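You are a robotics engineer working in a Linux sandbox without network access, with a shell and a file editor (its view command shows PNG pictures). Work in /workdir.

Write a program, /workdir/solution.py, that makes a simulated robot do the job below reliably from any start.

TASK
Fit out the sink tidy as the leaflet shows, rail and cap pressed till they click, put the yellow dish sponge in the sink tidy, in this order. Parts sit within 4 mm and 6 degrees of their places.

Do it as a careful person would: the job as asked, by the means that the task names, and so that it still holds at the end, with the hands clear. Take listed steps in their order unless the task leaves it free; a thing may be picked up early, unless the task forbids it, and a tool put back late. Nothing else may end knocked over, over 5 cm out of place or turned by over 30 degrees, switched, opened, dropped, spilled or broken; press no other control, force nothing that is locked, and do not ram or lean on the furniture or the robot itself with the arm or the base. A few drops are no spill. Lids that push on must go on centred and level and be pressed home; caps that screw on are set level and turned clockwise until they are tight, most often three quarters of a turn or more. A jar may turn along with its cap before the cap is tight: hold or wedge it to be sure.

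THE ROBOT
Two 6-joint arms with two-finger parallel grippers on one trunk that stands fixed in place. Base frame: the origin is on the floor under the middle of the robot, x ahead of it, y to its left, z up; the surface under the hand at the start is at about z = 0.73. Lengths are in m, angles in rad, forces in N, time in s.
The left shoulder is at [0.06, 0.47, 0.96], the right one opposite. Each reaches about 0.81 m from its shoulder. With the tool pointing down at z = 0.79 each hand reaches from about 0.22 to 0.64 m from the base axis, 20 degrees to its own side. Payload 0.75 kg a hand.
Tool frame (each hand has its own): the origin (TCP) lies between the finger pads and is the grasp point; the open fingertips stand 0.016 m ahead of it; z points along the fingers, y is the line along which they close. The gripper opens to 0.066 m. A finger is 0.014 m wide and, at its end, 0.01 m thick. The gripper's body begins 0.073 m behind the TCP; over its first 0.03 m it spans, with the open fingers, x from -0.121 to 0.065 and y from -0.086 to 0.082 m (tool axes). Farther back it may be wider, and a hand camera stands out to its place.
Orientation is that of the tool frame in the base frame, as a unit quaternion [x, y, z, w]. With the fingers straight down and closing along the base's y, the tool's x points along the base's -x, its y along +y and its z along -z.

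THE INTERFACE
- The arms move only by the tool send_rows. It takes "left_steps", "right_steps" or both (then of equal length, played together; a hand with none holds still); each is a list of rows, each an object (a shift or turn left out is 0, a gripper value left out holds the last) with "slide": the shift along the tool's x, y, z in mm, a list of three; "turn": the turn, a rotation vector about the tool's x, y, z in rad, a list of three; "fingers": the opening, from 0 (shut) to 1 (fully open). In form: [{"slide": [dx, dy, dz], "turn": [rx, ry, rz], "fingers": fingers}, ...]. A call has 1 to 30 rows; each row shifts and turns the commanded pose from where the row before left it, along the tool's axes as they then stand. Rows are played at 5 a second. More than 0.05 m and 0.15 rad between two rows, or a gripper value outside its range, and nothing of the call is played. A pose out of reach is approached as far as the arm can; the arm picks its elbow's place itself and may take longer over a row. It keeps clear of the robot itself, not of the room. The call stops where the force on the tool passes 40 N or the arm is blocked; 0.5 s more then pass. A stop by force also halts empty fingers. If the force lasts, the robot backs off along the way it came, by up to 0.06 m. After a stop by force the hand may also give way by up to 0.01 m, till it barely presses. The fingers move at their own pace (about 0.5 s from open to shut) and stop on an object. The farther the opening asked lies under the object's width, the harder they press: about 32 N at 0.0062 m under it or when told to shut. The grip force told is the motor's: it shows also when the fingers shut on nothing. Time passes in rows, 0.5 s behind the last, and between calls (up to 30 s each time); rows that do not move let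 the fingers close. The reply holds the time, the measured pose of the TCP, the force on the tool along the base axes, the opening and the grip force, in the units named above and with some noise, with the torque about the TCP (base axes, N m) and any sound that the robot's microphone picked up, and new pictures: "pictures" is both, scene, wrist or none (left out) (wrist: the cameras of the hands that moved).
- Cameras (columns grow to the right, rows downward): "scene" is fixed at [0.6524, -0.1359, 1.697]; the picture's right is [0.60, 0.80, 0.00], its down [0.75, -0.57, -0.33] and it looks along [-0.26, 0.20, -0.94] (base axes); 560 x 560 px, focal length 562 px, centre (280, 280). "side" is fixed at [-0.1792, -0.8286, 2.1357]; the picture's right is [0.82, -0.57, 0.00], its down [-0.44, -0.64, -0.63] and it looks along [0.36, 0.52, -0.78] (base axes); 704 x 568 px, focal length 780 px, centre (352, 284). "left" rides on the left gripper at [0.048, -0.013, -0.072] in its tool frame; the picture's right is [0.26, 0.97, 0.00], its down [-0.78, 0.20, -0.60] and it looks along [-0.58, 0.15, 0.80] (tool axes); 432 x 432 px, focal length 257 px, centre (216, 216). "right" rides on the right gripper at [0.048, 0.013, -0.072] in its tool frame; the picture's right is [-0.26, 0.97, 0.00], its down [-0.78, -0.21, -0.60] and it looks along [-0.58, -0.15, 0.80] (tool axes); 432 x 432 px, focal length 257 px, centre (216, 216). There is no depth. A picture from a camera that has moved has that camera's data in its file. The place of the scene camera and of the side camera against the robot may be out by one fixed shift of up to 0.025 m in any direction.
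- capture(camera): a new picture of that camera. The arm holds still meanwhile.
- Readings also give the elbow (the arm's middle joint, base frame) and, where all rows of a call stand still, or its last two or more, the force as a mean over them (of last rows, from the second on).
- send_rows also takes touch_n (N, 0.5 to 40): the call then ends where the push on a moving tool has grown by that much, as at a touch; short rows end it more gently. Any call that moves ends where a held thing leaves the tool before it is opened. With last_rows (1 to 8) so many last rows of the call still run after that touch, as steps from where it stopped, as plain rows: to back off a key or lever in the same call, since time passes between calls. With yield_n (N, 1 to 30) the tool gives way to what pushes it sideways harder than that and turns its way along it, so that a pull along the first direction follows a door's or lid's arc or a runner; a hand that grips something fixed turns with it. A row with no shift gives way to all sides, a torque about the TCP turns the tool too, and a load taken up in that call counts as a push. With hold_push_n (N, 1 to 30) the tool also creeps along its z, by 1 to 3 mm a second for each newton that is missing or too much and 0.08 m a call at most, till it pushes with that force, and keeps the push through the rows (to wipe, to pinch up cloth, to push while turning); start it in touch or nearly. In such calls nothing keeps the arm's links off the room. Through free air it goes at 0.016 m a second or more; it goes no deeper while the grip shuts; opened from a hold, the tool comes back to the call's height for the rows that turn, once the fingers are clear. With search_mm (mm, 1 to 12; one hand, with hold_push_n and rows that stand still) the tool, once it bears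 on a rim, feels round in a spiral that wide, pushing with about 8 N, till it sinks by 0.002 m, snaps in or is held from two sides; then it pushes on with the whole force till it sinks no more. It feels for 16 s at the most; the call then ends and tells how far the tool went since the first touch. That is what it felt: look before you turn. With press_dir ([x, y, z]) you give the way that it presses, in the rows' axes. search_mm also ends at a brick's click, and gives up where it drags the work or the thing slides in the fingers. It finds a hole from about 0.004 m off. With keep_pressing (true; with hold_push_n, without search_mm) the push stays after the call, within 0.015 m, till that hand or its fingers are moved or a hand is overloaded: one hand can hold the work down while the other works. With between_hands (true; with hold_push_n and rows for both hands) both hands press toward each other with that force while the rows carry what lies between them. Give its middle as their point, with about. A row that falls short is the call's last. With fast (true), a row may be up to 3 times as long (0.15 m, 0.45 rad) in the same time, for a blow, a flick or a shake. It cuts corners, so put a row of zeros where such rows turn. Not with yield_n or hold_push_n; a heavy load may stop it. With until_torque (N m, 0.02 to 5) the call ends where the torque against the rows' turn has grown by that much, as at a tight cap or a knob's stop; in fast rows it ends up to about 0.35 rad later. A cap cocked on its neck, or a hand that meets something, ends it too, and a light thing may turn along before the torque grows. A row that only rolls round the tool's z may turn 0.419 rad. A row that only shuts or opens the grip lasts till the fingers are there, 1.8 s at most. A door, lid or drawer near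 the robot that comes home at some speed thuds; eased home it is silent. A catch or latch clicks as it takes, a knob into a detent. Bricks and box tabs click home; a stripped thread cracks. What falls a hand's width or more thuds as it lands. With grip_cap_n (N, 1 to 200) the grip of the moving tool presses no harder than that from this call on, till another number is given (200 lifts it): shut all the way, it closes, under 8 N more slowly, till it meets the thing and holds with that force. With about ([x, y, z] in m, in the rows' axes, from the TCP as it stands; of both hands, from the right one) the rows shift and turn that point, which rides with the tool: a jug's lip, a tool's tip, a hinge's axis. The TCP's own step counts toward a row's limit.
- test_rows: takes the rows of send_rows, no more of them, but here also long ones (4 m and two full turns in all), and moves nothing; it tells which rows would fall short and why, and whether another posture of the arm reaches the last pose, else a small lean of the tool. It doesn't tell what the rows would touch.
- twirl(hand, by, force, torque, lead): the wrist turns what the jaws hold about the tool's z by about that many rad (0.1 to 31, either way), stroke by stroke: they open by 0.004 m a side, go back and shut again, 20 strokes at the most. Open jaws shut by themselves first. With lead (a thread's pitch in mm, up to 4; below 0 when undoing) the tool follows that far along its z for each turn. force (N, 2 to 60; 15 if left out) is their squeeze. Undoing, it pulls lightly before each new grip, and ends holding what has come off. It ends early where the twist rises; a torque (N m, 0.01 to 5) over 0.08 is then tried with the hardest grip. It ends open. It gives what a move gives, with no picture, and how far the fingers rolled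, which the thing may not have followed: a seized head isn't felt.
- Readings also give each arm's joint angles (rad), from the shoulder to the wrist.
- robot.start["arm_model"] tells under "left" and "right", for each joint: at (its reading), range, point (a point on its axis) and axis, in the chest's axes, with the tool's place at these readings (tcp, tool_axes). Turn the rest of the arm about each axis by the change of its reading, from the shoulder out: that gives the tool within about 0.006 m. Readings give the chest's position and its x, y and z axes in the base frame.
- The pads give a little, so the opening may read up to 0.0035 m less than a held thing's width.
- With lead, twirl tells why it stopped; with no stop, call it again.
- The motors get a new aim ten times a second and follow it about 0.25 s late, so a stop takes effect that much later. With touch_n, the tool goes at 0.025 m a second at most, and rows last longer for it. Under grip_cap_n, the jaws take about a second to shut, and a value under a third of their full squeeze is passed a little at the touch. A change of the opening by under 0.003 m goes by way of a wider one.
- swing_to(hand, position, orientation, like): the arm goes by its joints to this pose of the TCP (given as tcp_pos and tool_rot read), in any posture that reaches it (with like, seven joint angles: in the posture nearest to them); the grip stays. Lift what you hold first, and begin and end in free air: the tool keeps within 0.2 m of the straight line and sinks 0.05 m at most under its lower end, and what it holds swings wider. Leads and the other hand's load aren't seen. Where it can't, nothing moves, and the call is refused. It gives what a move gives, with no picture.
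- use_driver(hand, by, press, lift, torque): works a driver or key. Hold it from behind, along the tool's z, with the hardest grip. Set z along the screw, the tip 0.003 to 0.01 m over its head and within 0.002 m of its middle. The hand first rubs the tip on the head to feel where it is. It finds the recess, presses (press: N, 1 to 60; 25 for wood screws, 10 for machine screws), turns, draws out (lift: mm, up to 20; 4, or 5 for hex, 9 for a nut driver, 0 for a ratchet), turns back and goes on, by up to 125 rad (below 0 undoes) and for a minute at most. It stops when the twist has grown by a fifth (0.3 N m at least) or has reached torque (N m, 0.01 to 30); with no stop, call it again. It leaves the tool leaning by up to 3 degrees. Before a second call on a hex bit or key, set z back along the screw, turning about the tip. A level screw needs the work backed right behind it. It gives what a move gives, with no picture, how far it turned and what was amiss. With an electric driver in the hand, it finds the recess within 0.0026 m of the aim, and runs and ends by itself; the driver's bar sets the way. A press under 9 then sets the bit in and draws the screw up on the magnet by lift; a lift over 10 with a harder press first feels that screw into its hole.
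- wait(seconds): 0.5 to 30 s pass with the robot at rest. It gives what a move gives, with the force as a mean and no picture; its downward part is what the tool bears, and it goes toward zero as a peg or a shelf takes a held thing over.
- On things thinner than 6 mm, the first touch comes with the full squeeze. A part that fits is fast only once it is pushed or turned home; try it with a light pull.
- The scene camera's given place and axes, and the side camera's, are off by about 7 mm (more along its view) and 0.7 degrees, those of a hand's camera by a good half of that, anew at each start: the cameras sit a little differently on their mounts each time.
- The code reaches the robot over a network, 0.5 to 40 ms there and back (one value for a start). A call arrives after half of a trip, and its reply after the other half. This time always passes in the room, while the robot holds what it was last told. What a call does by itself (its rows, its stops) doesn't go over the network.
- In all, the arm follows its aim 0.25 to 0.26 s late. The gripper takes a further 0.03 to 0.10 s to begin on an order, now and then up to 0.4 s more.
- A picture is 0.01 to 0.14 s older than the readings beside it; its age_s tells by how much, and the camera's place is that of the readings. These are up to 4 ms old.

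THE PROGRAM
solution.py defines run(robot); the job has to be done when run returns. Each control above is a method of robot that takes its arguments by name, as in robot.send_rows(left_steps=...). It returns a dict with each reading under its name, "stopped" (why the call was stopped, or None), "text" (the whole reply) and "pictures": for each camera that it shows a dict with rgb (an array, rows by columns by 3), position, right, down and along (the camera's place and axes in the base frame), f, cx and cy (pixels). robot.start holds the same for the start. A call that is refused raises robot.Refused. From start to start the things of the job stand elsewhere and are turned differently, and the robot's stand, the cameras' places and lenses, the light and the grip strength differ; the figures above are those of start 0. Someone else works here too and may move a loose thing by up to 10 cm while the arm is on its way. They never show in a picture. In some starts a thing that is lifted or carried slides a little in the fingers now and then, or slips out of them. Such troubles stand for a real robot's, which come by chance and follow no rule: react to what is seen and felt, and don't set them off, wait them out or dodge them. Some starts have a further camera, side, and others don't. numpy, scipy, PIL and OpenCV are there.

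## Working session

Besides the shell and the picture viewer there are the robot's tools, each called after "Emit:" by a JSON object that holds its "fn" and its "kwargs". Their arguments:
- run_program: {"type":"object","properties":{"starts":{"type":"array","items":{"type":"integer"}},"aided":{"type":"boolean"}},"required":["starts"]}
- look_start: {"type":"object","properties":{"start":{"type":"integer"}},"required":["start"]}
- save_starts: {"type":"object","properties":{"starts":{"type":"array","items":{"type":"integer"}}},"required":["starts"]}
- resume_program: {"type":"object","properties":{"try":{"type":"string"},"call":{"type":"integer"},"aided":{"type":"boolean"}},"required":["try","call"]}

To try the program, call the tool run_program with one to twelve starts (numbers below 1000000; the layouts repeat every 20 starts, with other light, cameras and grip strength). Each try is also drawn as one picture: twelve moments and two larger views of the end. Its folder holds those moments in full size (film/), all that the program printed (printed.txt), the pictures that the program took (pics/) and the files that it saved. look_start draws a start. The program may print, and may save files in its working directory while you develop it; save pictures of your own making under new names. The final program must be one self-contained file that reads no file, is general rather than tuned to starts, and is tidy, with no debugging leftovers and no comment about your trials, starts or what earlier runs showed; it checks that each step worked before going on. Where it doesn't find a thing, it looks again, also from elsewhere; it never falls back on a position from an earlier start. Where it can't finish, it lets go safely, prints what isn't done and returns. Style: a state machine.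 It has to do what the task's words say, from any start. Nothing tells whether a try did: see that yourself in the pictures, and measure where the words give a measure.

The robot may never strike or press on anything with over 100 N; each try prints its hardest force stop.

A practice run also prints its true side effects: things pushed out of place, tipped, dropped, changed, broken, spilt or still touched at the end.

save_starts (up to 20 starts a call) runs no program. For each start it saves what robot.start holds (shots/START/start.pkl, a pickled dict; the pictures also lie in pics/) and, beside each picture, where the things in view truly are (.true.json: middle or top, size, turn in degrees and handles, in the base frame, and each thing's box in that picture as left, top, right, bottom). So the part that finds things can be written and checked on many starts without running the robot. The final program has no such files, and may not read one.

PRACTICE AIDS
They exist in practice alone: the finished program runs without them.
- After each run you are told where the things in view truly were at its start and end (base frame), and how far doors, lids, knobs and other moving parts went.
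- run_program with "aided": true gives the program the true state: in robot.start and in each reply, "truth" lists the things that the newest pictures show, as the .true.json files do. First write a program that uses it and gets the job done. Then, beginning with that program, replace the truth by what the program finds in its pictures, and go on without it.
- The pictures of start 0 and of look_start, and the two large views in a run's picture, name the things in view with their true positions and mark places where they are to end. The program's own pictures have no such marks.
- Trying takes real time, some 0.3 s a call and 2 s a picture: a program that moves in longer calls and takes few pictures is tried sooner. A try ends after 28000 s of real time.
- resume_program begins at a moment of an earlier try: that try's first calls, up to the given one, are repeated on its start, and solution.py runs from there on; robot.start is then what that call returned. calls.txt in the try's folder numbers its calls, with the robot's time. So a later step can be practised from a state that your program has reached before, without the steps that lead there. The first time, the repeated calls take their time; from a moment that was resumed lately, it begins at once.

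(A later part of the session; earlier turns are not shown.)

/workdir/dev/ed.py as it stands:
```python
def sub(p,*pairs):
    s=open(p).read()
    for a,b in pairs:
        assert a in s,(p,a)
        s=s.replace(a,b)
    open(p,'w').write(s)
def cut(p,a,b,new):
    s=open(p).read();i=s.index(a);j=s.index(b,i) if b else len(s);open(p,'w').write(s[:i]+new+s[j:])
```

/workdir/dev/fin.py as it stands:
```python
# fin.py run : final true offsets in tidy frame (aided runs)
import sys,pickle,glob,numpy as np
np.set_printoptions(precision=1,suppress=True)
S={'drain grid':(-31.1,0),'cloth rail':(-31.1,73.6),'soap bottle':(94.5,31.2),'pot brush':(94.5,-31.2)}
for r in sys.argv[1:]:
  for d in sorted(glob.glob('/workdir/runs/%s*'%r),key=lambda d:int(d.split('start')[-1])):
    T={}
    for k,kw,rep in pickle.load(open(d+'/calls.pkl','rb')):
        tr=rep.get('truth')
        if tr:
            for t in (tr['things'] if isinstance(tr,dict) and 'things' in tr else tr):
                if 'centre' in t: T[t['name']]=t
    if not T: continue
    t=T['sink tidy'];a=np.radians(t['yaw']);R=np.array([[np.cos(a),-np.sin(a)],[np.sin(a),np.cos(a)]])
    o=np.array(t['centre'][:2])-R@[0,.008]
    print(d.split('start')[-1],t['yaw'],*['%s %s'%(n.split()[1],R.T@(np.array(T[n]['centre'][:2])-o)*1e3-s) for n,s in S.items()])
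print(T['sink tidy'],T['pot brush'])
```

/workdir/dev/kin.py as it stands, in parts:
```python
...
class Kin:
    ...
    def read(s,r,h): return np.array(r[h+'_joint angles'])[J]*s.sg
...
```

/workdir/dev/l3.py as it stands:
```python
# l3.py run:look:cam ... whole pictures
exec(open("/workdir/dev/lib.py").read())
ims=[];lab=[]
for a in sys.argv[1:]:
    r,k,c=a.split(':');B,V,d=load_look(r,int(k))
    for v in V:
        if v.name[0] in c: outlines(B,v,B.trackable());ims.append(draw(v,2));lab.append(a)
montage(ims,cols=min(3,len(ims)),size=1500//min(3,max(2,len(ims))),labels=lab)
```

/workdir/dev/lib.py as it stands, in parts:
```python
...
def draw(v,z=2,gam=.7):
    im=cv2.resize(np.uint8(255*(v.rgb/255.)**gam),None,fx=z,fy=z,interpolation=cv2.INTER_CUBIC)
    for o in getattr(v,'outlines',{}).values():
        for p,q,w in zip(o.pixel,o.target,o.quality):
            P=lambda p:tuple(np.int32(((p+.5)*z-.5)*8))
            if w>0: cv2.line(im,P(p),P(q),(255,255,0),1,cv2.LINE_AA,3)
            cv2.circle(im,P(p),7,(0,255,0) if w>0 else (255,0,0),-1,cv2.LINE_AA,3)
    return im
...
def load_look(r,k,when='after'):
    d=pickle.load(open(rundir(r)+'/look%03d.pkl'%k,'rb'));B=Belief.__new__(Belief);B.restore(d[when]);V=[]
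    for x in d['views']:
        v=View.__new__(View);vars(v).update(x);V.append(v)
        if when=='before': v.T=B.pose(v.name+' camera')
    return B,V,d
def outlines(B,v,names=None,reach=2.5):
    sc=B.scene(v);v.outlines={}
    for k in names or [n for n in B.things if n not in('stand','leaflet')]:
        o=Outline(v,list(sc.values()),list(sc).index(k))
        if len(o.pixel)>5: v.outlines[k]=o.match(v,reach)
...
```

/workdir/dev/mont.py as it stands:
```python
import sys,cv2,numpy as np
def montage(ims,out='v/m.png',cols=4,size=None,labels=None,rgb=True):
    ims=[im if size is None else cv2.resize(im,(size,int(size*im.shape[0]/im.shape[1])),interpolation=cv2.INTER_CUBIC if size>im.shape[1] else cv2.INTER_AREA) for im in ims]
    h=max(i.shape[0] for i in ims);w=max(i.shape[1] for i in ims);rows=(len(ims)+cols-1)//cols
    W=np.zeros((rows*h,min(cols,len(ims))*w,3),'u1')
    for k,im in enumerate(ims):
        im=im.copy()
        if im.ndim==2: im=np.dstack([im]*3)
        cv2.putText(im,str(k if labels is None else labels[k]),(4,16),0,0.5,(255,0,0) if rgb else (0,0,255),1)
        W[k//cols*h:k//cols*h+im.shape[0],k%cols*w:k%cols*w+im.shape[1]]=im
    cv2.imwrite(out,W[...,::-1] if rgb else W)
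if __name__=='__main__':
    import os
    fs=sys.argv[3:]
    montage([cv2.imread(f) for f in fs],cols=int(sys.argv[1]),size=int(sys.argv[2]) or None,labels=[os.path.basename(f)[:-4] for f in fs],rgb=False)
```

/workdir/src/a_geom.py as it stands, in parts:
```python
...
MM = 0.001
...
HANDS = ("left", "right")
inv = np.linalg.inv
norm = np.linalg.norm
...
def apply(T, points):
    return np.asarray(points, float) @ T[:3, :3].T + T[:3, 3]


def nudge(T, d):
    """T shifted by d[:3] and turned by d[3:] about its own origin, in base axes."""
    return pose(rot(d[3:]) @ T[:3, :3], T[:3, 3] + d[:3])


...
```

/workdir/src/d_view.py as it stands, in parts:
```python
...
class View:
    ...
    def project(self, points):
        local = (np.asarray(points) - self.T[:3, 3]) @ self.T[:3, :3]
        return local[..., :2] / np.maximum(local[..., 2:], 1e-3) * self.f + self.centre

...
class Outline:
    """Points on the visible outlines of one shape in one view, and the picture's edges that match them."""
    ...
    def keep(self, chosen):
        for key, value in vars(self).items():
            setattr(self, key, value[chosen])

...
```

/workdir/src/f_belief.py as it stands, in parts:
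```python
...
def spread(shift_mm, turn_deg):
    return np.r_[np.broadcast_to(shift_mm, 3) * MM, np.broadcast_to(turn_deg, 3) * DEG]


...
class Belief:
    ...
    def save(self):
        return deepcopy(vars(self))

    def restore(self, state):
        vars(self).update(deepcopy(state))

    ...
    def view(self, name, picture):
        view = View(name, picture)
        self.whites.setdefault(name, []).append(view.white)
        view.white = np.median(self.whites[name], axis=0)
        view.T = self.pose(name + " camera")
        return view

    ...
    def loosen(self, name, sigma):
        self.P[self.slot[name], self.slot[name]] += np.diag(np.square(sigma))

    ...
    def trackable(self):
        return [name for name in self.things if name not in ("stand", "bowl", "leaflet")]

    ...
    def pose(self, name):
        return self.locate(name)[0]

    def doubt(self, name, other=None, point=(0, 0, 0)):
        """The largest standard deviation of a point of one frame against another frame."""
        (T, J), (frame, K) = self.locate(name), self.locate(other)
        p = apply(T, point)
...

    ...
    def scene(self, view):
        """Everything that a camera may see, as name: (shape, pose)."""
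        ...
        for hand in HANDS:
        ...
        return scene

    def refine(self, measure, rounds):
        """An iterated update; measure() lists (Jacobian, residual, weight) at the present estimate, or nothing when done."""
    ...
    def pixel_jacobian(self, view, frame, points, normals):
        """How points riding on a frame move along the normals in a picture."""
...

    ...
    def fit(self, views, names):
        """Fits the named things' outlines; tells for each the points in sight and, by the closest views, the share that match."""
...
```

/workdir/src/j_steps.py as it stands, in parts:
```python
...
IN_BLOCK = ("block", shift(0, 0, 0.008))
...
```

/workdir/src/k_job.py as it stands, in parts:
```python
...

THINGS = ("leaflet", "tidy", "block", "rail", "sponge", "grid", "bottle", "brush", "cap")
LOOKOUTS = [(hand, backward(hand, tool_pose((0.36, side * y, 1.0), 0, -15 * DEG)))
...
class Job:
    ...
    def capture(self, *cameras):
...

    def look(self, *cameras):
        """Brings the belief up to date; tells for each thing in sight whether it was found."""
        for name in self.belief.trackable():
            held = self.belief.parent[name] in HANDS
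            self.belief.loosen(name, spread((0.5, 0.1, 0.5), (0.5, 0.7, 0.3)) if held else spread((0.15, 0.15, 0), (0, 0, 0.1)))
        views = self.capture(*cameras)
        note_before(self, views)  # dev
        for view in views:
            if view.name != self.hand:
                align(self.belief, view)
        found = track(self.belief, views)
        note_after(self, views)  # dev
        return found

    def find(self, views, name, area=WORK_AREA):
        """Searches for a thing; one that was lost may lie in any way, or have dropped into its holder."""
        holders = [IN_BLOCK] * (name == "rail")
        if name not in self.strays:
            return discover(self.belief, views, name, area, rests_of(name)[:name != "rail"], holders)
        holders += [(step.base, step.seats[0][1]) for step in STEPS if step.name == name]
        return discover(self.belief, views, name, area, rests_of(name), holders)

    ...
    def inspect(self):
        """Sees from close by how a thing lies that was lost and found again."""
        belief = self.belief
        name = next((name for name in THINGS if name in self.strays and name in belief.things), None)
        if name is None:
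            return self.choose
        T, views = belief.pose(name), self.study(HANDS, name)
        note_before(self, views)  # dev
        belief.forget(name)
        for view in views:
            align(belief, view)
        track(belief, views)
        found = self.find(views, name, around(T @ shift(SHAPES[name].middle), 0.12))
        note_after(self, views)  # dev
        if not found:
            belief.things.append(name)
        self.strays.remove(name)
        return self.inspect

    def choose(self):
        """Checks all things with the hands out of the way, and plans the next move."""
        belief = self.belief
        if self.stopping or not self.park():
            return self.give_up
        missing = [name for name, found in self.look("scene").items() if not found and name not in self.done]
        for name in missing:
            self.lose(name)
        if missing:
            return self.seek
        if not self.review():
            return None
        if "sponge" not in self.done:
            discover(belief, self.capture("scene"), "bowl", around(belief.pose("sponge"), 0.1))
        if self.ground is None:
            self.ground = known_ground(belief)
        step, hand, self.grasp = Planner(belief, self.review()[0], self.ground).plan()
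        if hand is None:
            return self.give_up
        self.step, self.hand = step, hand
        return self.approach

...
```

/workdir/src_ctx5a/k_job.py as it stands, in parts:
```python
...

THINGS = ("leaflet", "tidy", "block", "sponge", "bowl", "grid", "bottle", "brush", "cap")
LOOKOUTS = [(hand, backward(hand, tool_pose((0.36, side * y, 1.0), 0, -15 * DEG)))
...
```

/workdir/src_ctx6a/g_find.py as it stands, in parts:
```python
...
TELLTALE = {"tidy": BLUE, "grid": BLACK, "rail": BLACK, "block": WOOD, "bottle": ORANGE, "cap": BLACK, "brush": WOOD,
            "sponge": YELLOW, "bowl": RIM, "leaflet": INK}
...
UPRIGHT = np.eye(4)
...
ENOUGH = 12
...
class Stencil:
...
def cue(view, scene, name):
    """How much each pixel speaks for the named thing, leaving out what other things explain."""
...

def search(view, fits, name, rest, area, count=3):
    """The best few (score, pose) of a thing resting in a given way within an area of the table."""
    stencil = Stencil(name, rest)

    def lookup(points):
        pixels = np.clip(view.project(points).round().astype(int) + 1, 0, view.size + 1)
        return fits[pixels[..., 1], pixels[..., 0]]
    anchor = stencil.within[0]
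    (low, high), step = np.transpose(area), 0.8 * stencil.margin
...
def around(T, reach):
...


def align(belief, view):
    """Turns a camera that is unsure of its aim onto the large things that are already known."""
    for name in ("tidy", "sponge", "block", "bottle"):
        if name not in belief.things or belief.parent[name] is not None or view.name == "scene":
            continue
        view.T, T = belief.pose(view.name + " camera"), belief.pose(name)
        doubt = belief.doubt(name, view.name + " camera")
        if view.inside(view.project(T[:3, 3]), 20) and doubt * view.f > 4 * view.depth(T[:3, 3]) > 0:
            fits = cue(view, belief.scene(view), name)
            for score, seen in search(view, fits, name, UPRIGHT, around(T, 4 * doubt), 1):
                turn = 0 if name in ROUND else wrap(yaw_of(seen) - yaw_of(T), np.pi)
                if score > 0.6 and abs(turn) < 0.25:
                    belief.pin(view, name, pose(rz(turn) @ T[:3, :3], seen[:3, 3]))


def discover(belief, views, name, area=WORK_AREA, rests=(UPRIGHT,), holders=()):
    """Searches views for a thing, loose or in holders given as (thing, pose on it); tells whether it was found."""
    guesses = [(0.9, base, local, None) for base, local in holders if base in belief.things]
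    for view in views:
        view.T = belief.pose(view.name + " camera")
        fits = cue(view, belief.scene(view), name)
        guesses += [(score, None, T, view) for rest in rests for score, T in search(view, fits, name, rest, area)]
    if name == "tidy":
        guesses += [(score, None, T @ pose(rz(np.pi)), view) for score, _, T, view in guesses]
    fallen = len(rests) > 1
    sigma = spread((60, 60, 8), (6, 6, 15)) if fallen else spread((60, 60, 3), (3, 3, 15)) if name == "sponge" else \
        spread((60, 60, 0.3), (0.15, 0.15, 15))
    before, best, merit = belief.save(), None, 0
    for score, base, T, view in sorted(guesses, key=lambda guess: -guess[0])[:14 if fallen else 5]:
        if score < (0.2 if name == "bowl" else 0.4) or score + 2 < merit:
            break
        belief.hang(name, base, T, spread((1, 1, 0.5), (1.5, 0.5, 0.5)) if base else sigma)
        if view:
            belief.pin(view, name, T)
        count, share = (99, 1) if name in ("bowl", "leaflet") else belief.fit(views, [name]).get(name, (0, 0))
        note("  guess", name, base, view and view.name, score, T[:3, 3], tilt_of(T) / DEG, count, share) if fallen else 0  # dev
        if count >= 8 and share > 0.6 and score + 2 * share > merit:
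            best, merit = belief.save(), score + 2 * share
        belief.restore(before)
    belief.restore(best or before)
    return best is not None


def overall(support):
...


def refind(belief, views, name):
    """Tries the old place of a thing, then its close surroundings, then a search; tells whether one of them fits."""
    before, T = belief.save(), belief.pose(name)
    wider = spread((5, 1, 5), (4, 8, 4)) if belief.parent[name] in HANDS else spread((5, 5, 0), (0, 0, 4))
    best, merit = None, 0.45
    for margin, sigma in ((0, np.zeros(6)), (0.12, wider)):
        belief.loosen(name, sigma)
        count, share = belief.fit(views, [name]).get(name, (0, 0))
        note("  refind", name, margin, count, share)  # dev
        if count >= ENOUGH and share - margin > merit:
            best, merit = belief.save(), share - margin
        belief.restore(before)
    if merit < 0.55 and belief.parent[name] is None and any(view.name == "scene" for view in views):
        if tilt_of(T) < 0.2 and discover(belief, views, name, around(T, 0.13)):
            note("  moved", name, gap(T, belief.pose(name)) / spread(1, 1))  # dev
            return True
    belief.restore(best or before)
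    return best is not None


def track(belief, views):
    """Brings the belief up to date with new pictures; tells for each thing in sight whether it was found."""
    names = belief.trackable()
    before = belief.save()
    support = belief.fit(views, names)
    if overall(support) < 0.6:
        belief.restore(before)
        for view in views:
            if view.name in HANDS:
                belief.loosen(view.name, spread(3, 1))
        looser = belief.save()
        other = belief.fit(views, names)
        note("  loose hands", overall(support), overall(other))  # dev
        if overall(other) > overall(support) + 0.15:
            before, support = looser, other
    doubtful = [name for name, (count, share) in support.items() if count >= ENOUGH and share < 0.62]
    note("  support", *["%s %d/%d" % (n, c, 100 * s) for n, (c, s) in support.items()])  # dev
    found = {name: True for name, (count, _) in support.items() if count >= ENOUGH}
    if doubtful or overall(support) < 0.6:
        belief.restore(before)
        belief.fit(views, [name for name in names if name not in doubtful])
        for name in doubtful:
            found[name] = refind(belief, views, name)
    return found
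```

```bash
cd /workdir && python3 dev/sum.py 021; ./py dev/fin.py 021 | head -12; cat /tmp/move.txt
```

```text
10 | gri/l 0.6 | rai/r 0.9 | bot/r 2.5 | cap/r RETREAT@209 MOVED@220 brush STOP@223(t hand): the force on the tool passed it) RETREAT@223 RETREAT@310 0.3 | bru/r 0.7 | spo/l 17.8 END 831s 1236s
17 | gri/l 1.6 | rai/r 1.5 | bot/r 1.8 | cap/r 0.1 det | bru/r 1.8 0.9 | spo/l 19.0 END 659s 1101s
19 | gri/l 2.8 | rai/r 1.7 | bot/r 0.6 | cap/r 0.9 | bru/r 1.1 | spo/l STOP@357(hand): the force on the tool passed its) 29.6 END 680s 1135s
20 | gri/l 1.7 | rai/r 0.8 | bot/r 2.0 | cap/r 0.2 | bru/r 1.3 | spo/l 3.6 END 662s 1085s
21 | gri/r 3.0 | rai/r 2.5 | bot/r 1.1 | cap/r F8 0.3 | bru/r 2.4 | spo/l 28.7 END 569s 965s
22 | gri/l 1.7 | rai/r 1.1 | bot/r 2.4 | cap/r F8 1.3 | bru/r MOVED@259 brush 3.9 2.5 | spo/l 5.6 END 706s 1170s
23 | gri/r 0.5 | rai/r 1.3 | bot/r 0.9 | cap/r 0.4 | bru/r 1.5 | spo/l 28.8 END 574s 987s
24 | gri/l 2.0 | rai/r 0.5 | bot/r 1.9 | cap/r F8 0.7 | bru/r 1.9 | spo/l 2.1 END 558s 1037s
25 MOVED@14 tidy MOVED@20 tidy | gri/l 1.1 | rai/r WITHDRAW@133 WITHDRAW@149 WITHDRAW@180 WITHDRAW@217 WITHDRAW@241 WITHDRAW@277 WITHDRAW@302 WITHDRAW@328 WITHDRAW@351 WITHDRAW@376 WITHDRAW@411 WITHDRAW@439 WITHDRAW@461 WITHDRAW@483 WITHDRAW@505 GIVE_UP@511 aim3 1.3? SEEK@561 GIVE_UP@571 END 1204s 1845s
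26 | gri/r 1.3 | rai/r 0.8 | bot/r 1.1 | cap/r 0.8 | bru/r 1.1 | spo/l 17.3 END 562s 1007s
27 | gri/l 1.0 | rai/r 1.1 | bot/r 1.5 | cap/r F8 0.3 | bru/r 1.6 | spo/l 18.8 END 543s 963s
28 MOVED@32 grid | gri/r 1.1 | rai/r 1.3 | bot/r 1.3 | cap/r F8 0.6 | bru/r 1.6 | spo/l 18.9 END 581s 1047s
10 -84.0 grid [ 1.  -0.9] rail [-0.2  0. ] bottle [-3.2  3.4] brush [-0.1  0.1]
17 -101.0 grid [1.8 1.3] rail [ 0.1 -0.3] bottle [1.5 1.6] brush [ 1.8 -0.2]
19 104.0 grid [-3.6 -2.9] rail [-0.2 -1.1] bottle [0.6 2.6] brush [ 0.6 -1. ]
20 -88.0 grid [-0.3 -1.9] rail [ 0.4 -0.5] bottle [-2.7 -1.4] brush [ 0.2 -1.1]
21 -86.0 grid [ 0.3 -2.9] rail [ 0.6 -0.3] bottle [-0.6  0.3] brush [-2.1 -1.3]
22 -94.0 grid [-1.5  0.7] rail [0.4 0.4] bottle [-0.6 -3.6] brush [-1.4 -2.4]
23 -88.0 grid [ 0.8 -0.9] rail [-0.6 -0.5] bottle [1.4 0.5] brush [1.2 0.8]
24 -92.0 grid [ 2.4 -1. ] rail [ 0.8 -0.6] bottle [ 1.8 -0.8] brush [ 1.  -2.5]
25 -101.0 grid [ 4.8 -3.2] rail [272.9 147.5] bottle [155.3   1.9] brush [143.9 196.6]
26 -87.0 grid [0.7 0.6] rail [-0.5  0.1] bottle [ 1.8 -0.2] brush [-0.5 -0.8]
27 -88.0 grid [-0.2  0.1] rail [-0.6 -0.5] bottle [1.4 0.5] brush [2.2 0.8]
28 -80.0 grid [-0.9 -0.6] rail [-0.  -0.2] bottle [-0.9  0.9] brush [-0.7  1.3]
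== grid
0 2s l15[50,10] | l30[18,9] | r30[14,7] | l30[28,9]
1 2s r15[47,9] | r15[43,9] | r15[19,7] | r30[23,9]
2 2s l0[18,7] | l15[38,10] | l0[17,7] | l30[37,11]
3 2s r15[37,9] | r15[32,9] | r15[40,9] | r15[48,9]
4 2s l15[34,10] | l30[22,10] | l15[33,10] | l10[16,7]
5 6s l30[35,20]>l15[33,10] | l15[33,10] | l15[33,7] | l15[45,10]
7 3s l10[50,6] | l30[20,11] | l20[50,6] | l10[31,8]
8 2s r10[10,7] | r15[43,9] | r15[33,9] | r30[24,9]
6 12s r30[37,9] | r40[23,5] | l30[1,4] | r40[23,5]
9 6s r20[5,6] | r15[26,9] | r15[11,9] | r15[50,9]
11 3s r10[16,8] | l30[17,9] | r30[36,6] | r20[33,7]
12 2s l15[9,7] | r15[27,9] | r30[20,9] | r15[27,9]
10 16s l48[5,6] | l30[-4,6] | NONE(0.61,0.07) | l30[-1,6]
13 4s l0[35,7] | l10[26,6] | l10[30,6] | l10[21,6]
14 2s l15[12,8] | l30[19,9] | l15[26,9] | l15[11,7]
15 11s r10[16,7] | l15[33,10] | r0[40,8] | r0[22,8]
16 15s r15[22,9] | r15[47,9] | r15[48,9] | r15[50,9]
17 8s l15[48,10] | l15[22,10] | l15[48,10] | l0[28,7]
18 6s l10[25,8] | l0[22,8] | l0[31,8] | l0[25,8]
19 21s l15[5,7] | l40[10,7] | l30[16,9] | NONE(0.65,-0.01)
== cap
0 50s r15[21,8] | r0[23,9] | r0[16,9] | r30[16,8]
1 60s r0[23,9] | r0[23,9] | r0[20,9] | r0[23,9]
2 65s r15[23,8] | r15[23,8] | r30[23,8] | r15[23,8]
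3 65s r0[15,9] | r15[23,9] | r15[14,9] | r15[23,9]
5 51s r15[23,8] | r15[23,8] | r15[20,8] | r15[19,8]
4 72s r15[23,8] | r15[19,8] | r0[15,9] | r0[17,9]
7 103s r15[22,8] | r0[18,9] | r0[23,9] | r0[23,9]
6 120s r0[20,9] | r15[17,8] | r0[19,9] | r0[15,9]
8 91s r15[23,9] | r15[19,9] | r0[23,9] | r15[23,9]
9 111s r0[15,9] | r15[19,9] | r15[23,9] | r0[15,9]
10 103s NONE(0.67,-0.12) | r20[-5,6] | NONE(0.54,-0.07) | r15[4,8]
11 114s r15[20,8] | r10[12,7] | r15[19,8] | r15[21,8]
12 117s r0[15,9] | r0[23,9] | r15[23,9] | r15[21,9]
13 110s r15[23,9] | r30[19,8] | r0[15,9] | r30[4,9]
14 65s r30[26,8] | r30[26,8] | r30[18,8] | r30[26,8]
15 112s r15[23,9] | r15[14,9] | r15[23,9] | r15[23,9]
16 124s r0[18,9] | r0[15,9] | r0[15,9] | r0[18,9]
17 73s r0[23,9] | r15[23,9] | r0[23,9] | r0[23,9]
19 58s r15[18,9] | r15[19,9] | r15[16,9] | r15[23,9]
18 106s NONE(0.15,-0.11) | r30[5,8] | r0[17,9] | NONE(0.18,-0.22)
== brush
0 5s r0[50,19] | r0[50,19] | r0[50,19] | r10[37,21]
1 8s r10[30,20] | r0[29,19] | r10[27,20] | r0[42,19]
3 12s r10[34,20] | r10[50,20] | r10[26,20] | r0[44,19]
2 18s r30[17,12] | r30[44,12] | r30[17,12] | r30[13,12]
4 1s r0[50,19] | r0[50,19] | r0[50,19] | r0[50,19]
6 1s r0[50,19] | r0[50,19] | r0[50,19] | r0[50,19]
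5 2s r15[26,17] | r15[50,17] | r15[50,17] | r15[50,17]
7 1s r0[50,19] | r0[50,19] | r0[49,19] | r0[21,19]
8 1s r0[21,19] | r0[26,19] | r0[36,19] | r10[40,20]
9 1s r0[49,19] | r0[50,19] | r0[50,19] | r0[43,19]
10 2s r0[44,19] | r0[50,19] | r0[50,19] | r0[50,19]
12 4s r0[50,19] | r0[50,19] | r0[50,19] | r0[50,19]
13 2s r0[23,19] | r0[50,19] | r0[50,19] | r0[24,19]
11 21s r0[31,19] | r15[19,9] | r0[28,19] | r0[50,19]
15 2s r0[50,19] | r0[23,19] | r0[50,19] | r0[50,19]
16 2s r0[50,19] | r0[28,19] | r0[50,19] | r0[50,19]
17 24s r40[18,40]>r0[23,19] | r20[14,7] | NONE(0.69,-0.11) | r30[18,5]
18 7s r0[22,19] | r0[28,19] | r0[50,19] | r10[19,14]
14 73s r30[34,32]>l30[26,14] | r30[50,32]>l30[26,14] | r30[50,32]>l30[26,14] | r30[50,32]>l30[26,14]
19 48s r20[30,4] | r20[29,4] | r20[19,4] | r20[50,4]
== bottle
0 6s r10[44,23] | r10[32,23] | r10[31,23] | r10[18,23]
1 8s r15[16,22] | r10[50,23] | r15[44,22] | r15[50,22]
2 3s r0[23,17] | r0[41,17] | r10[15,23] | r0[26,17]
3 3s r0[50,17] | r0[50,17] | r0[50,17] | r0[50,17]
5 2s r20[38,16] | r20[50,16] | r20[45,16] | r20[50,16]
4 4s r0[23,17] | r0[23,17] | r0[35,17] | r0[26,17]
6 2s r0[47,17] | r0[44,17] | r0[25,17] | r0[18,17]
7 3s r15[17,20] | r0[26,17] | r0[26,17] | r0[26,17]
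8 4s r10[26,23] | r0[30,17] | r0[36,17] | r15[50,22]
9 4s r15[24,22] | r42[5,14] | r30[47,17] | r10[50,23]
10 3s r0[31,17] | r0[50,17] | r0[50,17] | r0[50,17]
11 8s r0[29,16] | r0[46,16] | r0[33,16] | r0[42,16]
12 5s r0[20,17] | r0[19,17] | r0[38,17] | r0[41,17]
13 2s r0[38,17] | r0[26,17] | r10[31,23] | r0[26,17]
15 3s r15[25,22] | r0[26,17] | r15[22,22] | r10[26,23]
16 3s r0[46,17] | r0[22,17] | r0[42,17] | r0[18,17]
17 4s r0[26,17] | r0[26,17] | r0[27,17] | r0[24,17]
18 2s r0[21,17] | r0[48,17] | r0[43,17] | r0[24,17]
19 7s r10[20,10] | r10[50,10] | r10[42,10] | r10[40,10]
14 29s r30[50,29]>l30[28,20] | r30[50,29]>l30[28,20] | r30[50,29]>l30[28,20] | r30[50,29]>l30[28,20]
```

```bash
cd /workdir && ./lg 021_start25 0 150 'arrive' | cut -c1-200 | head -120; ./py dev/l3.py 021_start25:1:sr 021_start25:2:sr 021_start25:3:l 021_start25:4:l
```

```text
0 STATE survey grid left
5 STATE seek grid left
9   look#0 scene left right grid [-2.1 -0.4 0.2] 0
9 STATE calibrate grid left
9 watch right 1.48
14   support tidy 341/46 block 54/100 rail 60/95 sponge 48/50 grid 71/90 brush 14/100 cap 28/100
14   refind tidy 0 340 0.45
14   refind tidy 0.12 346 0.47
14   moved tidy [-16.4 2.8 0.3 0.0 0.1 -0.1]
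14   refind sponge 0 48 0.50
14   refind sponge 0.12 48 0.50
14   look#1 scene right grid [1.8 0.6 0.3] -0
15 watch right 1.74
20   support tidy 229/51 block 41/100 rail 60/88 sponge 36/80 grid 90/64 brush 14/100 cap 20/100
20   refind tidy 0 232 0.50
20   refind tidy 0.12 222 0.44
20   moved tidy [16.1 -2.9 0.0 -0.1 -0.0 0.1]
20   look#2 scene right grid [5.7 4.1 0.4] 0
21 watch left 1.39
26   support tidy 397/93 block 71/100 rail 57/96 sponge 22/100 grid 87/100 bottle 95/97 brush 40/100 cap 59/100
26   look#3 scene left grid [2.4 5.9 0.3] 0
27 watch left 1.25
32   support tidy 203/98 block 88/100 rail 124/91 sponge 24/100 grid 131/92 bottle 43/97 brush 27/100 cap 28/100
32   look#4 scene left grid [1.3 6.1 0.2] 1
32 STATE inspect grid left
32 STATE choose grid left
35   support tidy 180/98 block 54/100 rail 60/95 sponge 24/100 grid 47/100 bottle 43/95 brush 15/100 cap 28/100
35   look#5 scene grid [1.3 6.0 0.2] 1
37 direct grid 1.04 left
37 STATE approach grid left
42   support tidy 230/97 block 54/100 rail 60/95 grid 131/97 bottle 43/97 brush 15/100 cap 28/100
42   look#6 left scene grid [0.9 6.2 0.2] 1
42 STATE line_up grid left
48   support tidy 211/97 block 54/100 rail 60/95 grid 122/97 bottle 43/97 brush 15/100 cap 28/100
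48   look#7 left scene grid [0.8 6.3 0.2] 1
48 STATE take grid left
51   support tidy 11/81 grid 93/90
51   look#8 left grid [0.9 6.4 0.2] 1
51 before shut [-0.2 -0.3 -0.3 0.1 0.0 0.3] open 31.60
52 width 11.50
52 STATE lift grid left
56   support tidy 218/98 block 54/100 rail 60/95 grid 99/96 bottle 42/97 brush 14/100 cap 28/100
56   look#9 left scene grid [1.5 6.7 0.8] -0
56 STATE carry grid left
60   support tidy 237/90 block 54/100 rail 60/95 sponge 18/100 grid 101/96 bottle 42/95 brush 14/100 cap 28/100
60   look#10 left scene grid [1.1 5.7 -0.6] -0
60 STATE aim grid left
68   support tidy 110/97 grid 62/96
68   look#11 left grid [0.9 5.4 -0.2] 1
68 aimed [-0.0 0.7 33.8 0.3 -0.2 0.2] doubt 0.48
68 STATE insert grid left
69 sink 22.00 [-0.1 -0.2 22.6 0.3 -0.3 0.2]
70 sink 0.70 [-0.4 -0.7 0.4 0.2 -0.3 -0.1]
72   support tidy 112/95 grid 65/96
72   look#12 left grid [1.5 5.9 -0.3] 0
72    seen [-0.4 -0.9 0.7 0.3 -0.3 -0.0]
72 STATE release grid left
74 STATE check grid left
77   support tidy 307/96 block 54/100 rail 60/96 sponge 25/98 grid 127/93 bottle 42/95 brush 14/100 cap 28/100
77   look#13 left scene grid [0.7 6.0 0.0] 0
77 RESULT grid True [-0.5 -1.0 -0.0 -0.0 0.0 0.1]
77 STATE choose grid left
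80   support tidy 157/99 block 54/100 rail 60/96 sponge 24/100 grid 51/98 bottle 42/95 brush 14/100 cap 28/100
80   look#14 scene grid [0.7 6.0 -0.0] 0
82 direct rail 3.73 right
82 STATE approach rail right
87   support tidy 157/100 block 147/100 rail 183/89 sponge 24/100 grid 51/98 bottle 42/95 brush 46/100 cap 28/100
87   look#15 right scene rail [-0.2 4.2 0.3] 0
87 STATE line_up rail right
99   support tidy 158/100 block 168/100 rail 203/89 sponge 24/100 grid 50/98 bottle 42/95 brush 47/94 cap 28/100
99   look#16 right scene rail [-0.4 4.0 0.2] 0
99 STATE take rail right
102   support block 160/100 rail 176/91
102   look#17 right rail [-0.8 3.7 0.1] 0
102 before shut [-2.1 2.6 -1.2 0.0 0.2 0.2] open 34.40
103 width 13.80
103 STATE lift rail right
107   support tidy 182/99 block 234/100 rail 217/72 sponge 24/100 grid 57/99 bottle 42/97 brush 14/100 cap 28/100
107   look#18 right scene rail [0.1 3.2 -0.3] 0
107 STATE carry rail right
111   support tidy 111/82 block 73/100 rail 196/73 sponge 24/100 grid 65/63 bottle 8/100 brush 14/100 cap 28/100
111   look#19 right scene rail [-9.1 2.0 -0.4] 0
111 STATE call_helper rail right
111 watch left 1.17
112 tight route -0.01
117   support tidy 197/75 block 111/100 rail 289/57 sponge 16/100 grid 105/75 bottle 21/100 brush 35/93 cap 51/100
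117   refind rail 0 295 0.60
117   refind rail 0.12 306 0.45
117   look#20 right left scene rail [-9.6 2.4 0.0] -1
117 STATE aim rail right
129   support tidy 123/66 block 39/100 rail 266/64 grid 88/69 bottle 17/100 brush 22/95 cap 23/100
129   look#21 right left rail [-10.3 1.6 0.1] -1
129 aimed [-1.3 -0.4 31.6 0.0 0.1 -0.2] doubt 0.40
129 STATE insert rail right
130 sink 20.50 [0.5 1.2 28.7 0.5 -0.2 -0.3]
133   support tidy 120/69 block 39/97 rail 267/68 grid 86/69 bottle 18/100 brush 22/95 cap 23/100
133   look#22 right left rail [-9.5 2.6 0.1] -1
133    seen [0.6 1.6 28.6 0.4 -0.2 -0.1]
133 STATE withdraw rail right
134 STATE call_helper rail right
134 watch left 1.17
139   support tidy 211/78 block 112/100 rail 302/56 sponge 16/100 grid 104/78 bottle 23/100 brush 37/100 cap 51/98
139   refind rail 0 302 0.54
139   refind rail 0.12 308 0.52
139   look#23 right left scene rail [-8.0 3.4 -1.3] -2
139 STATE aim rail right
145   support tidy 130/75 block 39/97 rail 266/62 grid 85/69 bottle 18/100 brush 23/95 cap 23/100
145   look#24 right left rail [-8.2 1.7 -1.4] -2
145 aimed [0.0 -1.2 33.1 0.4 -0.1 -0.3] doubt 0.50
145 STATE insert rail right
146 sink 20.50 [1.7 0.7 28.3 0.9 -0.5 -0.2]
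149   support tidy 126/71 block 39/97 rail 271/65 grid 84/73 bottle 19/100 brush 23/95 cap 23/100
149   look#25 right left rail [-8.9 2.1 -0.8] -2
149    seen [1.8 1.0 28.7 1.0 -0.4 0.2]
149 STATE withdraw rail right
150 STATE call_helper rail right
150 watch left 1.17
```

View /workdir/v/m.png

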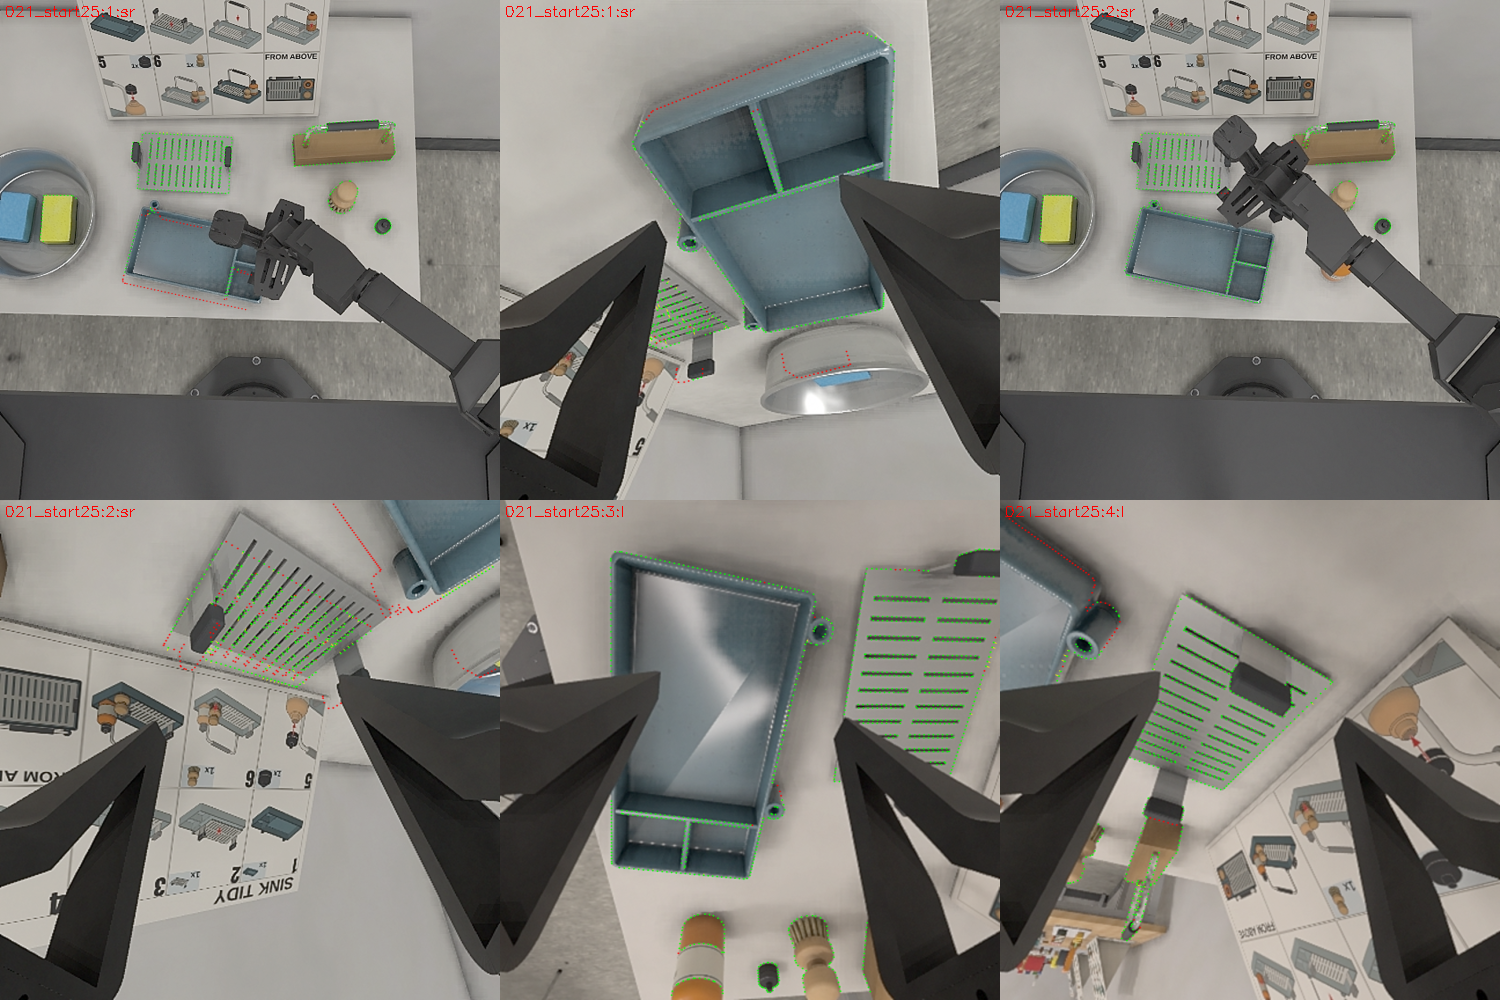

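```bash
cd /workdir && cat > /tmp/q.py <<'E'
exec(open("/workdir/dev/lib.py").read())
ims=[]
B,V,d=load_look('021_start25',0,'after')
v=V[2];outlines(B,v,B.trackable());ims.append(draw(v,2))
B,V,d=load_look('021_start25',1,'before');v=V[1]
print(B.offsets,B.doubt('tidy','right camera'))
outlines(B,v,B.trackable());ims.append(draw(v,2))
print(search(v,cue(v,B.scene(v),'tidy'),'tidy',UPRIGHT,around(B.pose('tidy'),.04),1))
align(B,v);outlines(B,v,B.trackable());ims.append(draw(v,2))
montage(ims,cols=3,size=500)
E
./py /tmp/q.py
```

```text
{'left': array([-0.01,  0.  ,  0.  ,  0.01,  0.01,  0.03]), 'right': array([-0.  ,  0.01, -0.  , -0.01,  0.02,  0.03])} 0.007347126667580383
[(np.float64(0.8824998637040457), array([[ 0.14, -0.99,  0.  ,  0.44],
       [ 0.99,  0.14,  0.  ,  0.1 ],
       [ 0.  ,  0.  ,  1.  ,  0.73],
       [ 0.  ,  0.  ,  0.  ,  1.  ]]))]
```

View /workdir/v/m.png

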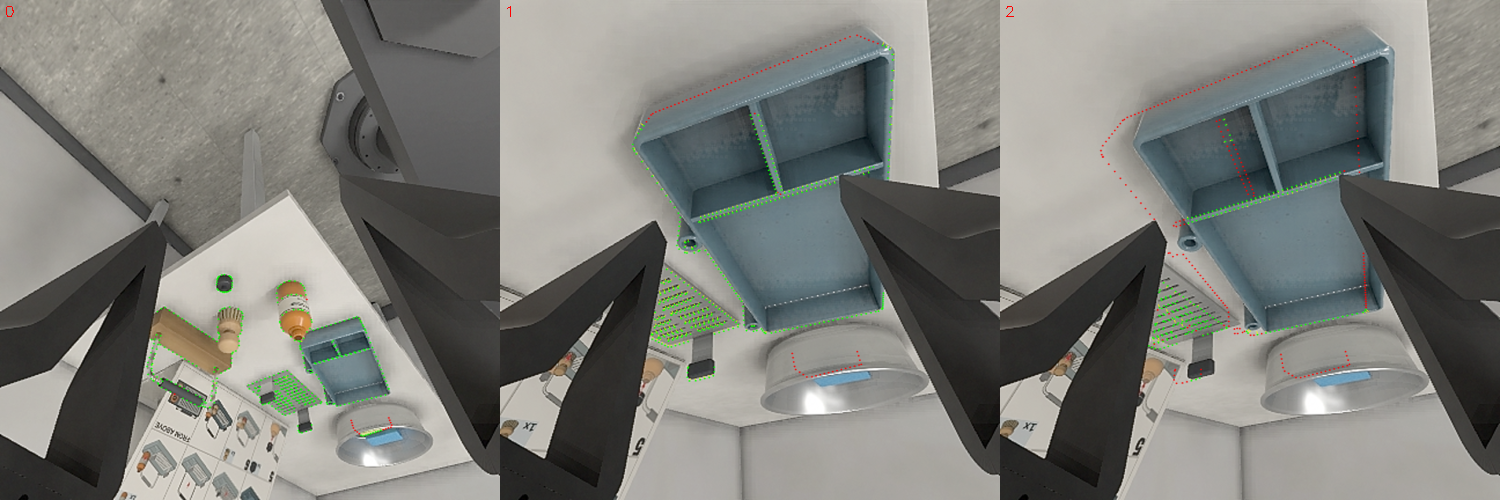

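```bash
cd /workdir && cat > /tmp/e3.py <<'E'
exec(open('/workdir/dev/ed.py').read())
p='/workdir/src/g_find.py'
cut(p,'def align(','def discover(','''def align(belief, view):
    """Turns a hand camera that is unsure of its aim until the things in sight fall on their colours."""
    view.T = belief.pose(view.name + " camera")
    scene, outlines, rows = belief.scene(view), {}, []
    for name in belief.trackable():
        outline = Outline(view, list(scene.values()), list(scene).index(name))
        outline.keep(outline.plain & (outline.inner == TELLTALE[name]))
        if len(outline.pixel) >= 6 and belief.parent[name] != view.name:
            points = apply(scene[name][1], outline.local).repeat(2, 0)
            rows.append(belief.pixel_jacobian(view, name, points, np.tile(np.eye(2), (len(outline.pixel), 1))))
            outlines[name] = outline
    if not rows:
        return
    J = np.vstack(rows)
    ways, sizes, _ = np.linalg.svd(J @ np.linalg.cholesky(belief.P), full_matrices=False)
    ways, sigma = (ways * sizes).T[:6], sizes[0] / np.sqrt(len(J) / 2)
    if sigma < 2.5:
        return
    cues = {name: cue(view, scene, name) for name in outlines}
    best, random = np.zeros((1, 6)), np.random.default_rng(0)
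    for scale in (1.3, 0.8, 0.5, 0.3, 0.18, 0.1):
        trials = np.vstack([best, random.choice(best, 500) + scale * random.normal(size=(500, 6))])
        moves, score, blur = (trials @ ways).reshape(len(trials), -1, 2), 0, max(1.0, 0.3 * scale * sigma)
        for name, outline in outlines.items():
            fits, count = cv2.GaussianBlur(cues[name], (0, 0), blur), len(outline.pixel)
            for side in (-1, 1):
                spots = outline.pixel + moves[:, :count] + side * 1.5 * blur * outline.normal
                score -= side * at_pixels(fits, spots).sum(1) / np.sqrt(count)
            moves = moves[:, count:]
        best = trials[np.argsort(0.02 * np.square(trials).sum(1) - score)[:8]]
    belief.refine(lambda: [(J, best[0] @ ways, np.full(len(J), 1.3 / len(J)))], 1)
    view.T = belief.pose(view.name + " camera")


''')
sub(p,('''    def lookup(points):
        pixels = np.clip(view.project(points).round().astype(int) + 1, 0, view.size + 1)
        return fits[pixels[..., 1], pixels[..., 0]]
''','''    def lookup(points):
        return at_pixels(fits, view.project(points))
'''),('def search(','''def at_pixels(fits, pixels):
    pixels = np.clip(pixels.round().astype(int) + 1, 0, np.array(fits.shape[::-1]) - 1)
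    return fits[pixels[..., 1], pixels[..., 0]]


def search('''))
E
python3 /tmp/e3.py; cat > dev/q7.py <<'E'
# lock-on test: disturb a hand, then fit with and without align
exec(open("/workdir/dev/lib.py").read())
from multiprocessing import Pool
def note(*a): pass
def one(a):
    run,k=a;B,V,d=load_look(run,k);rng=np.random.default_rng(k+int(run.split('start')[1]));out=[]
    for v in V:
        if v.name=='scene': continue
        h=v.name;true=B.save();rel=lambda:inv(B.pose(h+' camera'))@B.pose('tidy');T0=rel();c0=inv(B.pose('tidy'))@B.pose(h+' camera')
        sig=spread(7,1.2);B.loosen(h,sig);B.local[h]=nudge(B.local[h],1.3*sig*rng.normal(size=6));start=B.save();r=[]
        err=lambda:norm(apply(inv(B.pose('tidy'))@B.pose(h+' camera'),(0,0,.2))-apply(c0,(0,0,.2)))/MM
        e0=err()
        for al in (0,1):
            B.restore(start);t=time.time()
            if al: align(B,v);ea=err();ta=time.time()-t
            s=B.fit([v],B.trackable());r+=[err(),overall(s)]
        out.append((run,k,h,e0,*r,ea,ta));B.restore(true)
    return out
jobs=[('021_start%d'%s,k) for s in (10,17,19,20,21,22,23,24,26,27,28) for k in map(int,sys.argv[1:])]
R=[x for o in Pool(2).map(one,jobs,1) for x in o]
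A=np.array([x[3:] for x in R]);print(len(A),'start',np.median(A[:,0]),'plain bad',(A[:,1]>3).sum(),'aligned bad',(A[:,3]>3).sum(),'after align',np.percentile(A[:,5],[50,90]),'time',A[:,6].mean())
for x in R:
    if x[6]>3: print(x[:3],np.array(x[3:]))
E
time ./py dev/q7.py 0 1 2 3 4 6 7
```

```text
88 start 14.467843203156693 plain bad 11 aligned bad 2 after align [3.31 8.47] time 0.23377866094762628
('021_start19', 7, 'left') [36.22 39.99  0.37  3.2   0.69  7.07  0.09]
('021_start20', 6, 'left') [35.99 35.85  0.4  27.21  0.59 26.    0.14]
real	1m29.658s
user	2m52.915s
sys	0m0.487s
```

```bash
cd /workdir && cat > /tmp/e4.py <<'E'
exec(open('/workdir/dev/ed.py').read())
p='/workdir/src/g_find.py'
cut(p,'def track(',None,'''def doubtful(support):
    return [name for name, (count, share) in support.items() if count >= ENOUGH and share < 0.62]


def track(belief, views):
    """Brings the belief up to date with new pictures; tells for each thing in sight whether it was found."""
    start, names = belief.save(), belief.trackable()
    far, close = ([view for view in views if (view.name in HANDS) == near] for near in (False, True))

    def attempt(sigma):
        belief.restore(start)
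        for view in close:
            belief.loosen(view.name, sigma)
            align(belief, view)
        return belief.save(), belief.fit(views, names)
    aligned, support = attempt(np.zeros(6))
    note("  support", *["%s %d/%d" % (n, c, 100 * s) for n, (c, s) in support.items()])  # dev
    if doubtful(support) and far and close:
        belief.restore(start)
        return {**track(belief, far), **track(belief, close)}
    if doubtful(support) and close:
        looser = attempt(spread(5, 1.2))
        note("  loose hands", overall(support), overall(looser[1]))  # dev
        if overall(looser[1]) > overall(support) + 0.15:
            aligned, support = looser
    found = {name: True for name, (count, _) in support.items() if count >= ENOUGH}
    if doubtful(support):
        belief.restore(aligned)
        belief.fit(views, [name for name in names if name not in doubtful(support)])
        found.update({name: refind(belief, views, name) for name in doubtful(support)})
    return found
''')
sub(p,('''belief.parent[name] is None and any(view.name == "scene" for view in views):''','''belief.parent[name] is None and views[0].name == "scene":'''))
p='/workdir/src/k_job.py'
sub(p,('''        for view in views:
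            if view.name != self.hand:
                align(self.belief, view)
        found''','''        found'''),
('''            for view in views:
                align(self.belief, view)
            track(''','''            track('''),
('''        for view in views:
            align(belief, view)
        track(belief, views)
''','''        track(belief, views)
'''),
('''                for view in views:
                    align(belief, view)
                    belief.fit([view], belief.trackable())
''','''                track(belief, views)
'''),
('"sponge", "grid", "bottle"','"sponge", "bowl", "grid", "bottle"'),
('''        holders = [IN_BLOCK] * (name == "rail")
''','''        holders = [IN_BLOCK] * (name == "rail")
        if name == "bowl":
            area = around(self.belief.pose("sponge"), 0.1) if "sponge" in self.belief.things else area
'''),
('''        if "sponge" not in self.done:
            discover(belief, self.capture("scene"), "bowl", around(belief.pose("sponge"), 0.1))
''','''        if "sponge" not in self.done and "bowl" in belief.things:
            discover(belief, self.capture("scene"), "bowl", around(belief.pose("bowl"), 0.12))
'''))
E
python3 /tmp/e4.py; for s in 10 20 22 21 19; do echo == $s; ./lg 021_start$s 0 999 'arrive|support|look#|refind|watch|loose|direct' | awk '/STATE approach/{n=$4} n=="'${1:-bottle}'"' | grep -v STATE | cut -c1-100; done
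```

```text
== 10
164 before shut [1.3 -1.0 0.5 0.3 -0.1 -0.1] open 66.00
165 width 50.40
178 aimed [0.2 -0.3 35.6 -0.6 -0.2 -0.0] doubt 0.17
179 sink 22.00 [0.1 -0.4 22.7 -0.5 -0.2 -0.0]
180 sink 0.70 [1.2 0.0 0.4 -0.5 -0.3 -0.0]
182    seen [1.6 0.6 0.6 -0.3 -0.4 -0.0]
187 RESULT bottle True [1.9 1.0 1.3 0.7 -0.1 -0.9]
== 20
185 before shut [1.0 0.5 -0.7 -0.3 0.0 -0.2] open 66.00
186 width 50.50
199 aimed [-0.6 -0.9 34.5 -0.0 -0.2 -0.1] doubt 0.15
200 sink 22.00 [0.1 -0.3 22.9 -0.0 -0.4 -0.1]
201 sink 0.70 [-0.8 2.0 -0.0 0.3 -0.1 0.2]
203    seen [-1.0 1.6 0.1 0.1 -0.1 0.5]
208 RESULT bottle True [-1.0 1.6 0.5 -0.2 0.1 0.6]
== 22
170 before shut [1.0 0.4 0.1 -0.1 0.1 -0.2] open 66.00
171 width 50.10
184 aimed [-0.2 -0.0 34.5 0.2 0.3 -0.6] doubt 0.19
185 sink 22.00 [-0.6 0.3 21.9 0.0 0.4 -0.6]
186 sink 0.70 [-1.4 1.2 1.2 0.2 0.4 -0.5]
188    seen [-1.3 0.6 1.1 -0.1 0.4 -0.8]
193 RESULT bottle True [-1.9 0.9 1.2 0.3 0.0 -1.1]
== 21
158 before shut [-0.8 -0.9 -1.3 0.2 -0.7 -0.1] open 66.00
159 width 50.50
176 aimed [-0.5 -1.1 33.9 -0.2 0.3 0.3] doubt 0.15
177 sink 22.00 [0.8 -0.1 24.1 -0.2 0.2 0.1]
178 sink 0.70 [0.7 0.1 0.1 -0.2 0.3 0.0]
180    seen [0.7 1.1 0.2 -0.1 0.3 -0.0]
185 RESULT bottle True [0.7 0.3 0.8 -0.4 -0.0 0.1]
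== 19
170 before shut [1.2 0.8 2.1 0.1 0.2 -0.2] open 66.00
171 width 50.20
188 aimed [0.3 0.1 34.6 -0.0 0.2 -0.3] doubt 0.27
189 sink 22.00 [-0.3 -1.8 20.0 -0.5 0.5 -0.4]
190 sink 0.70 [1.1 -0.1 3.7 -0.2 0.1 -0.2]
192    seen [0.6 -0.4 3.4 -0.2 0.3 -0.4]
197 RESULT bottle True [0.3 -0.4 0.3 -0.3 -0.4 -0.0]
```

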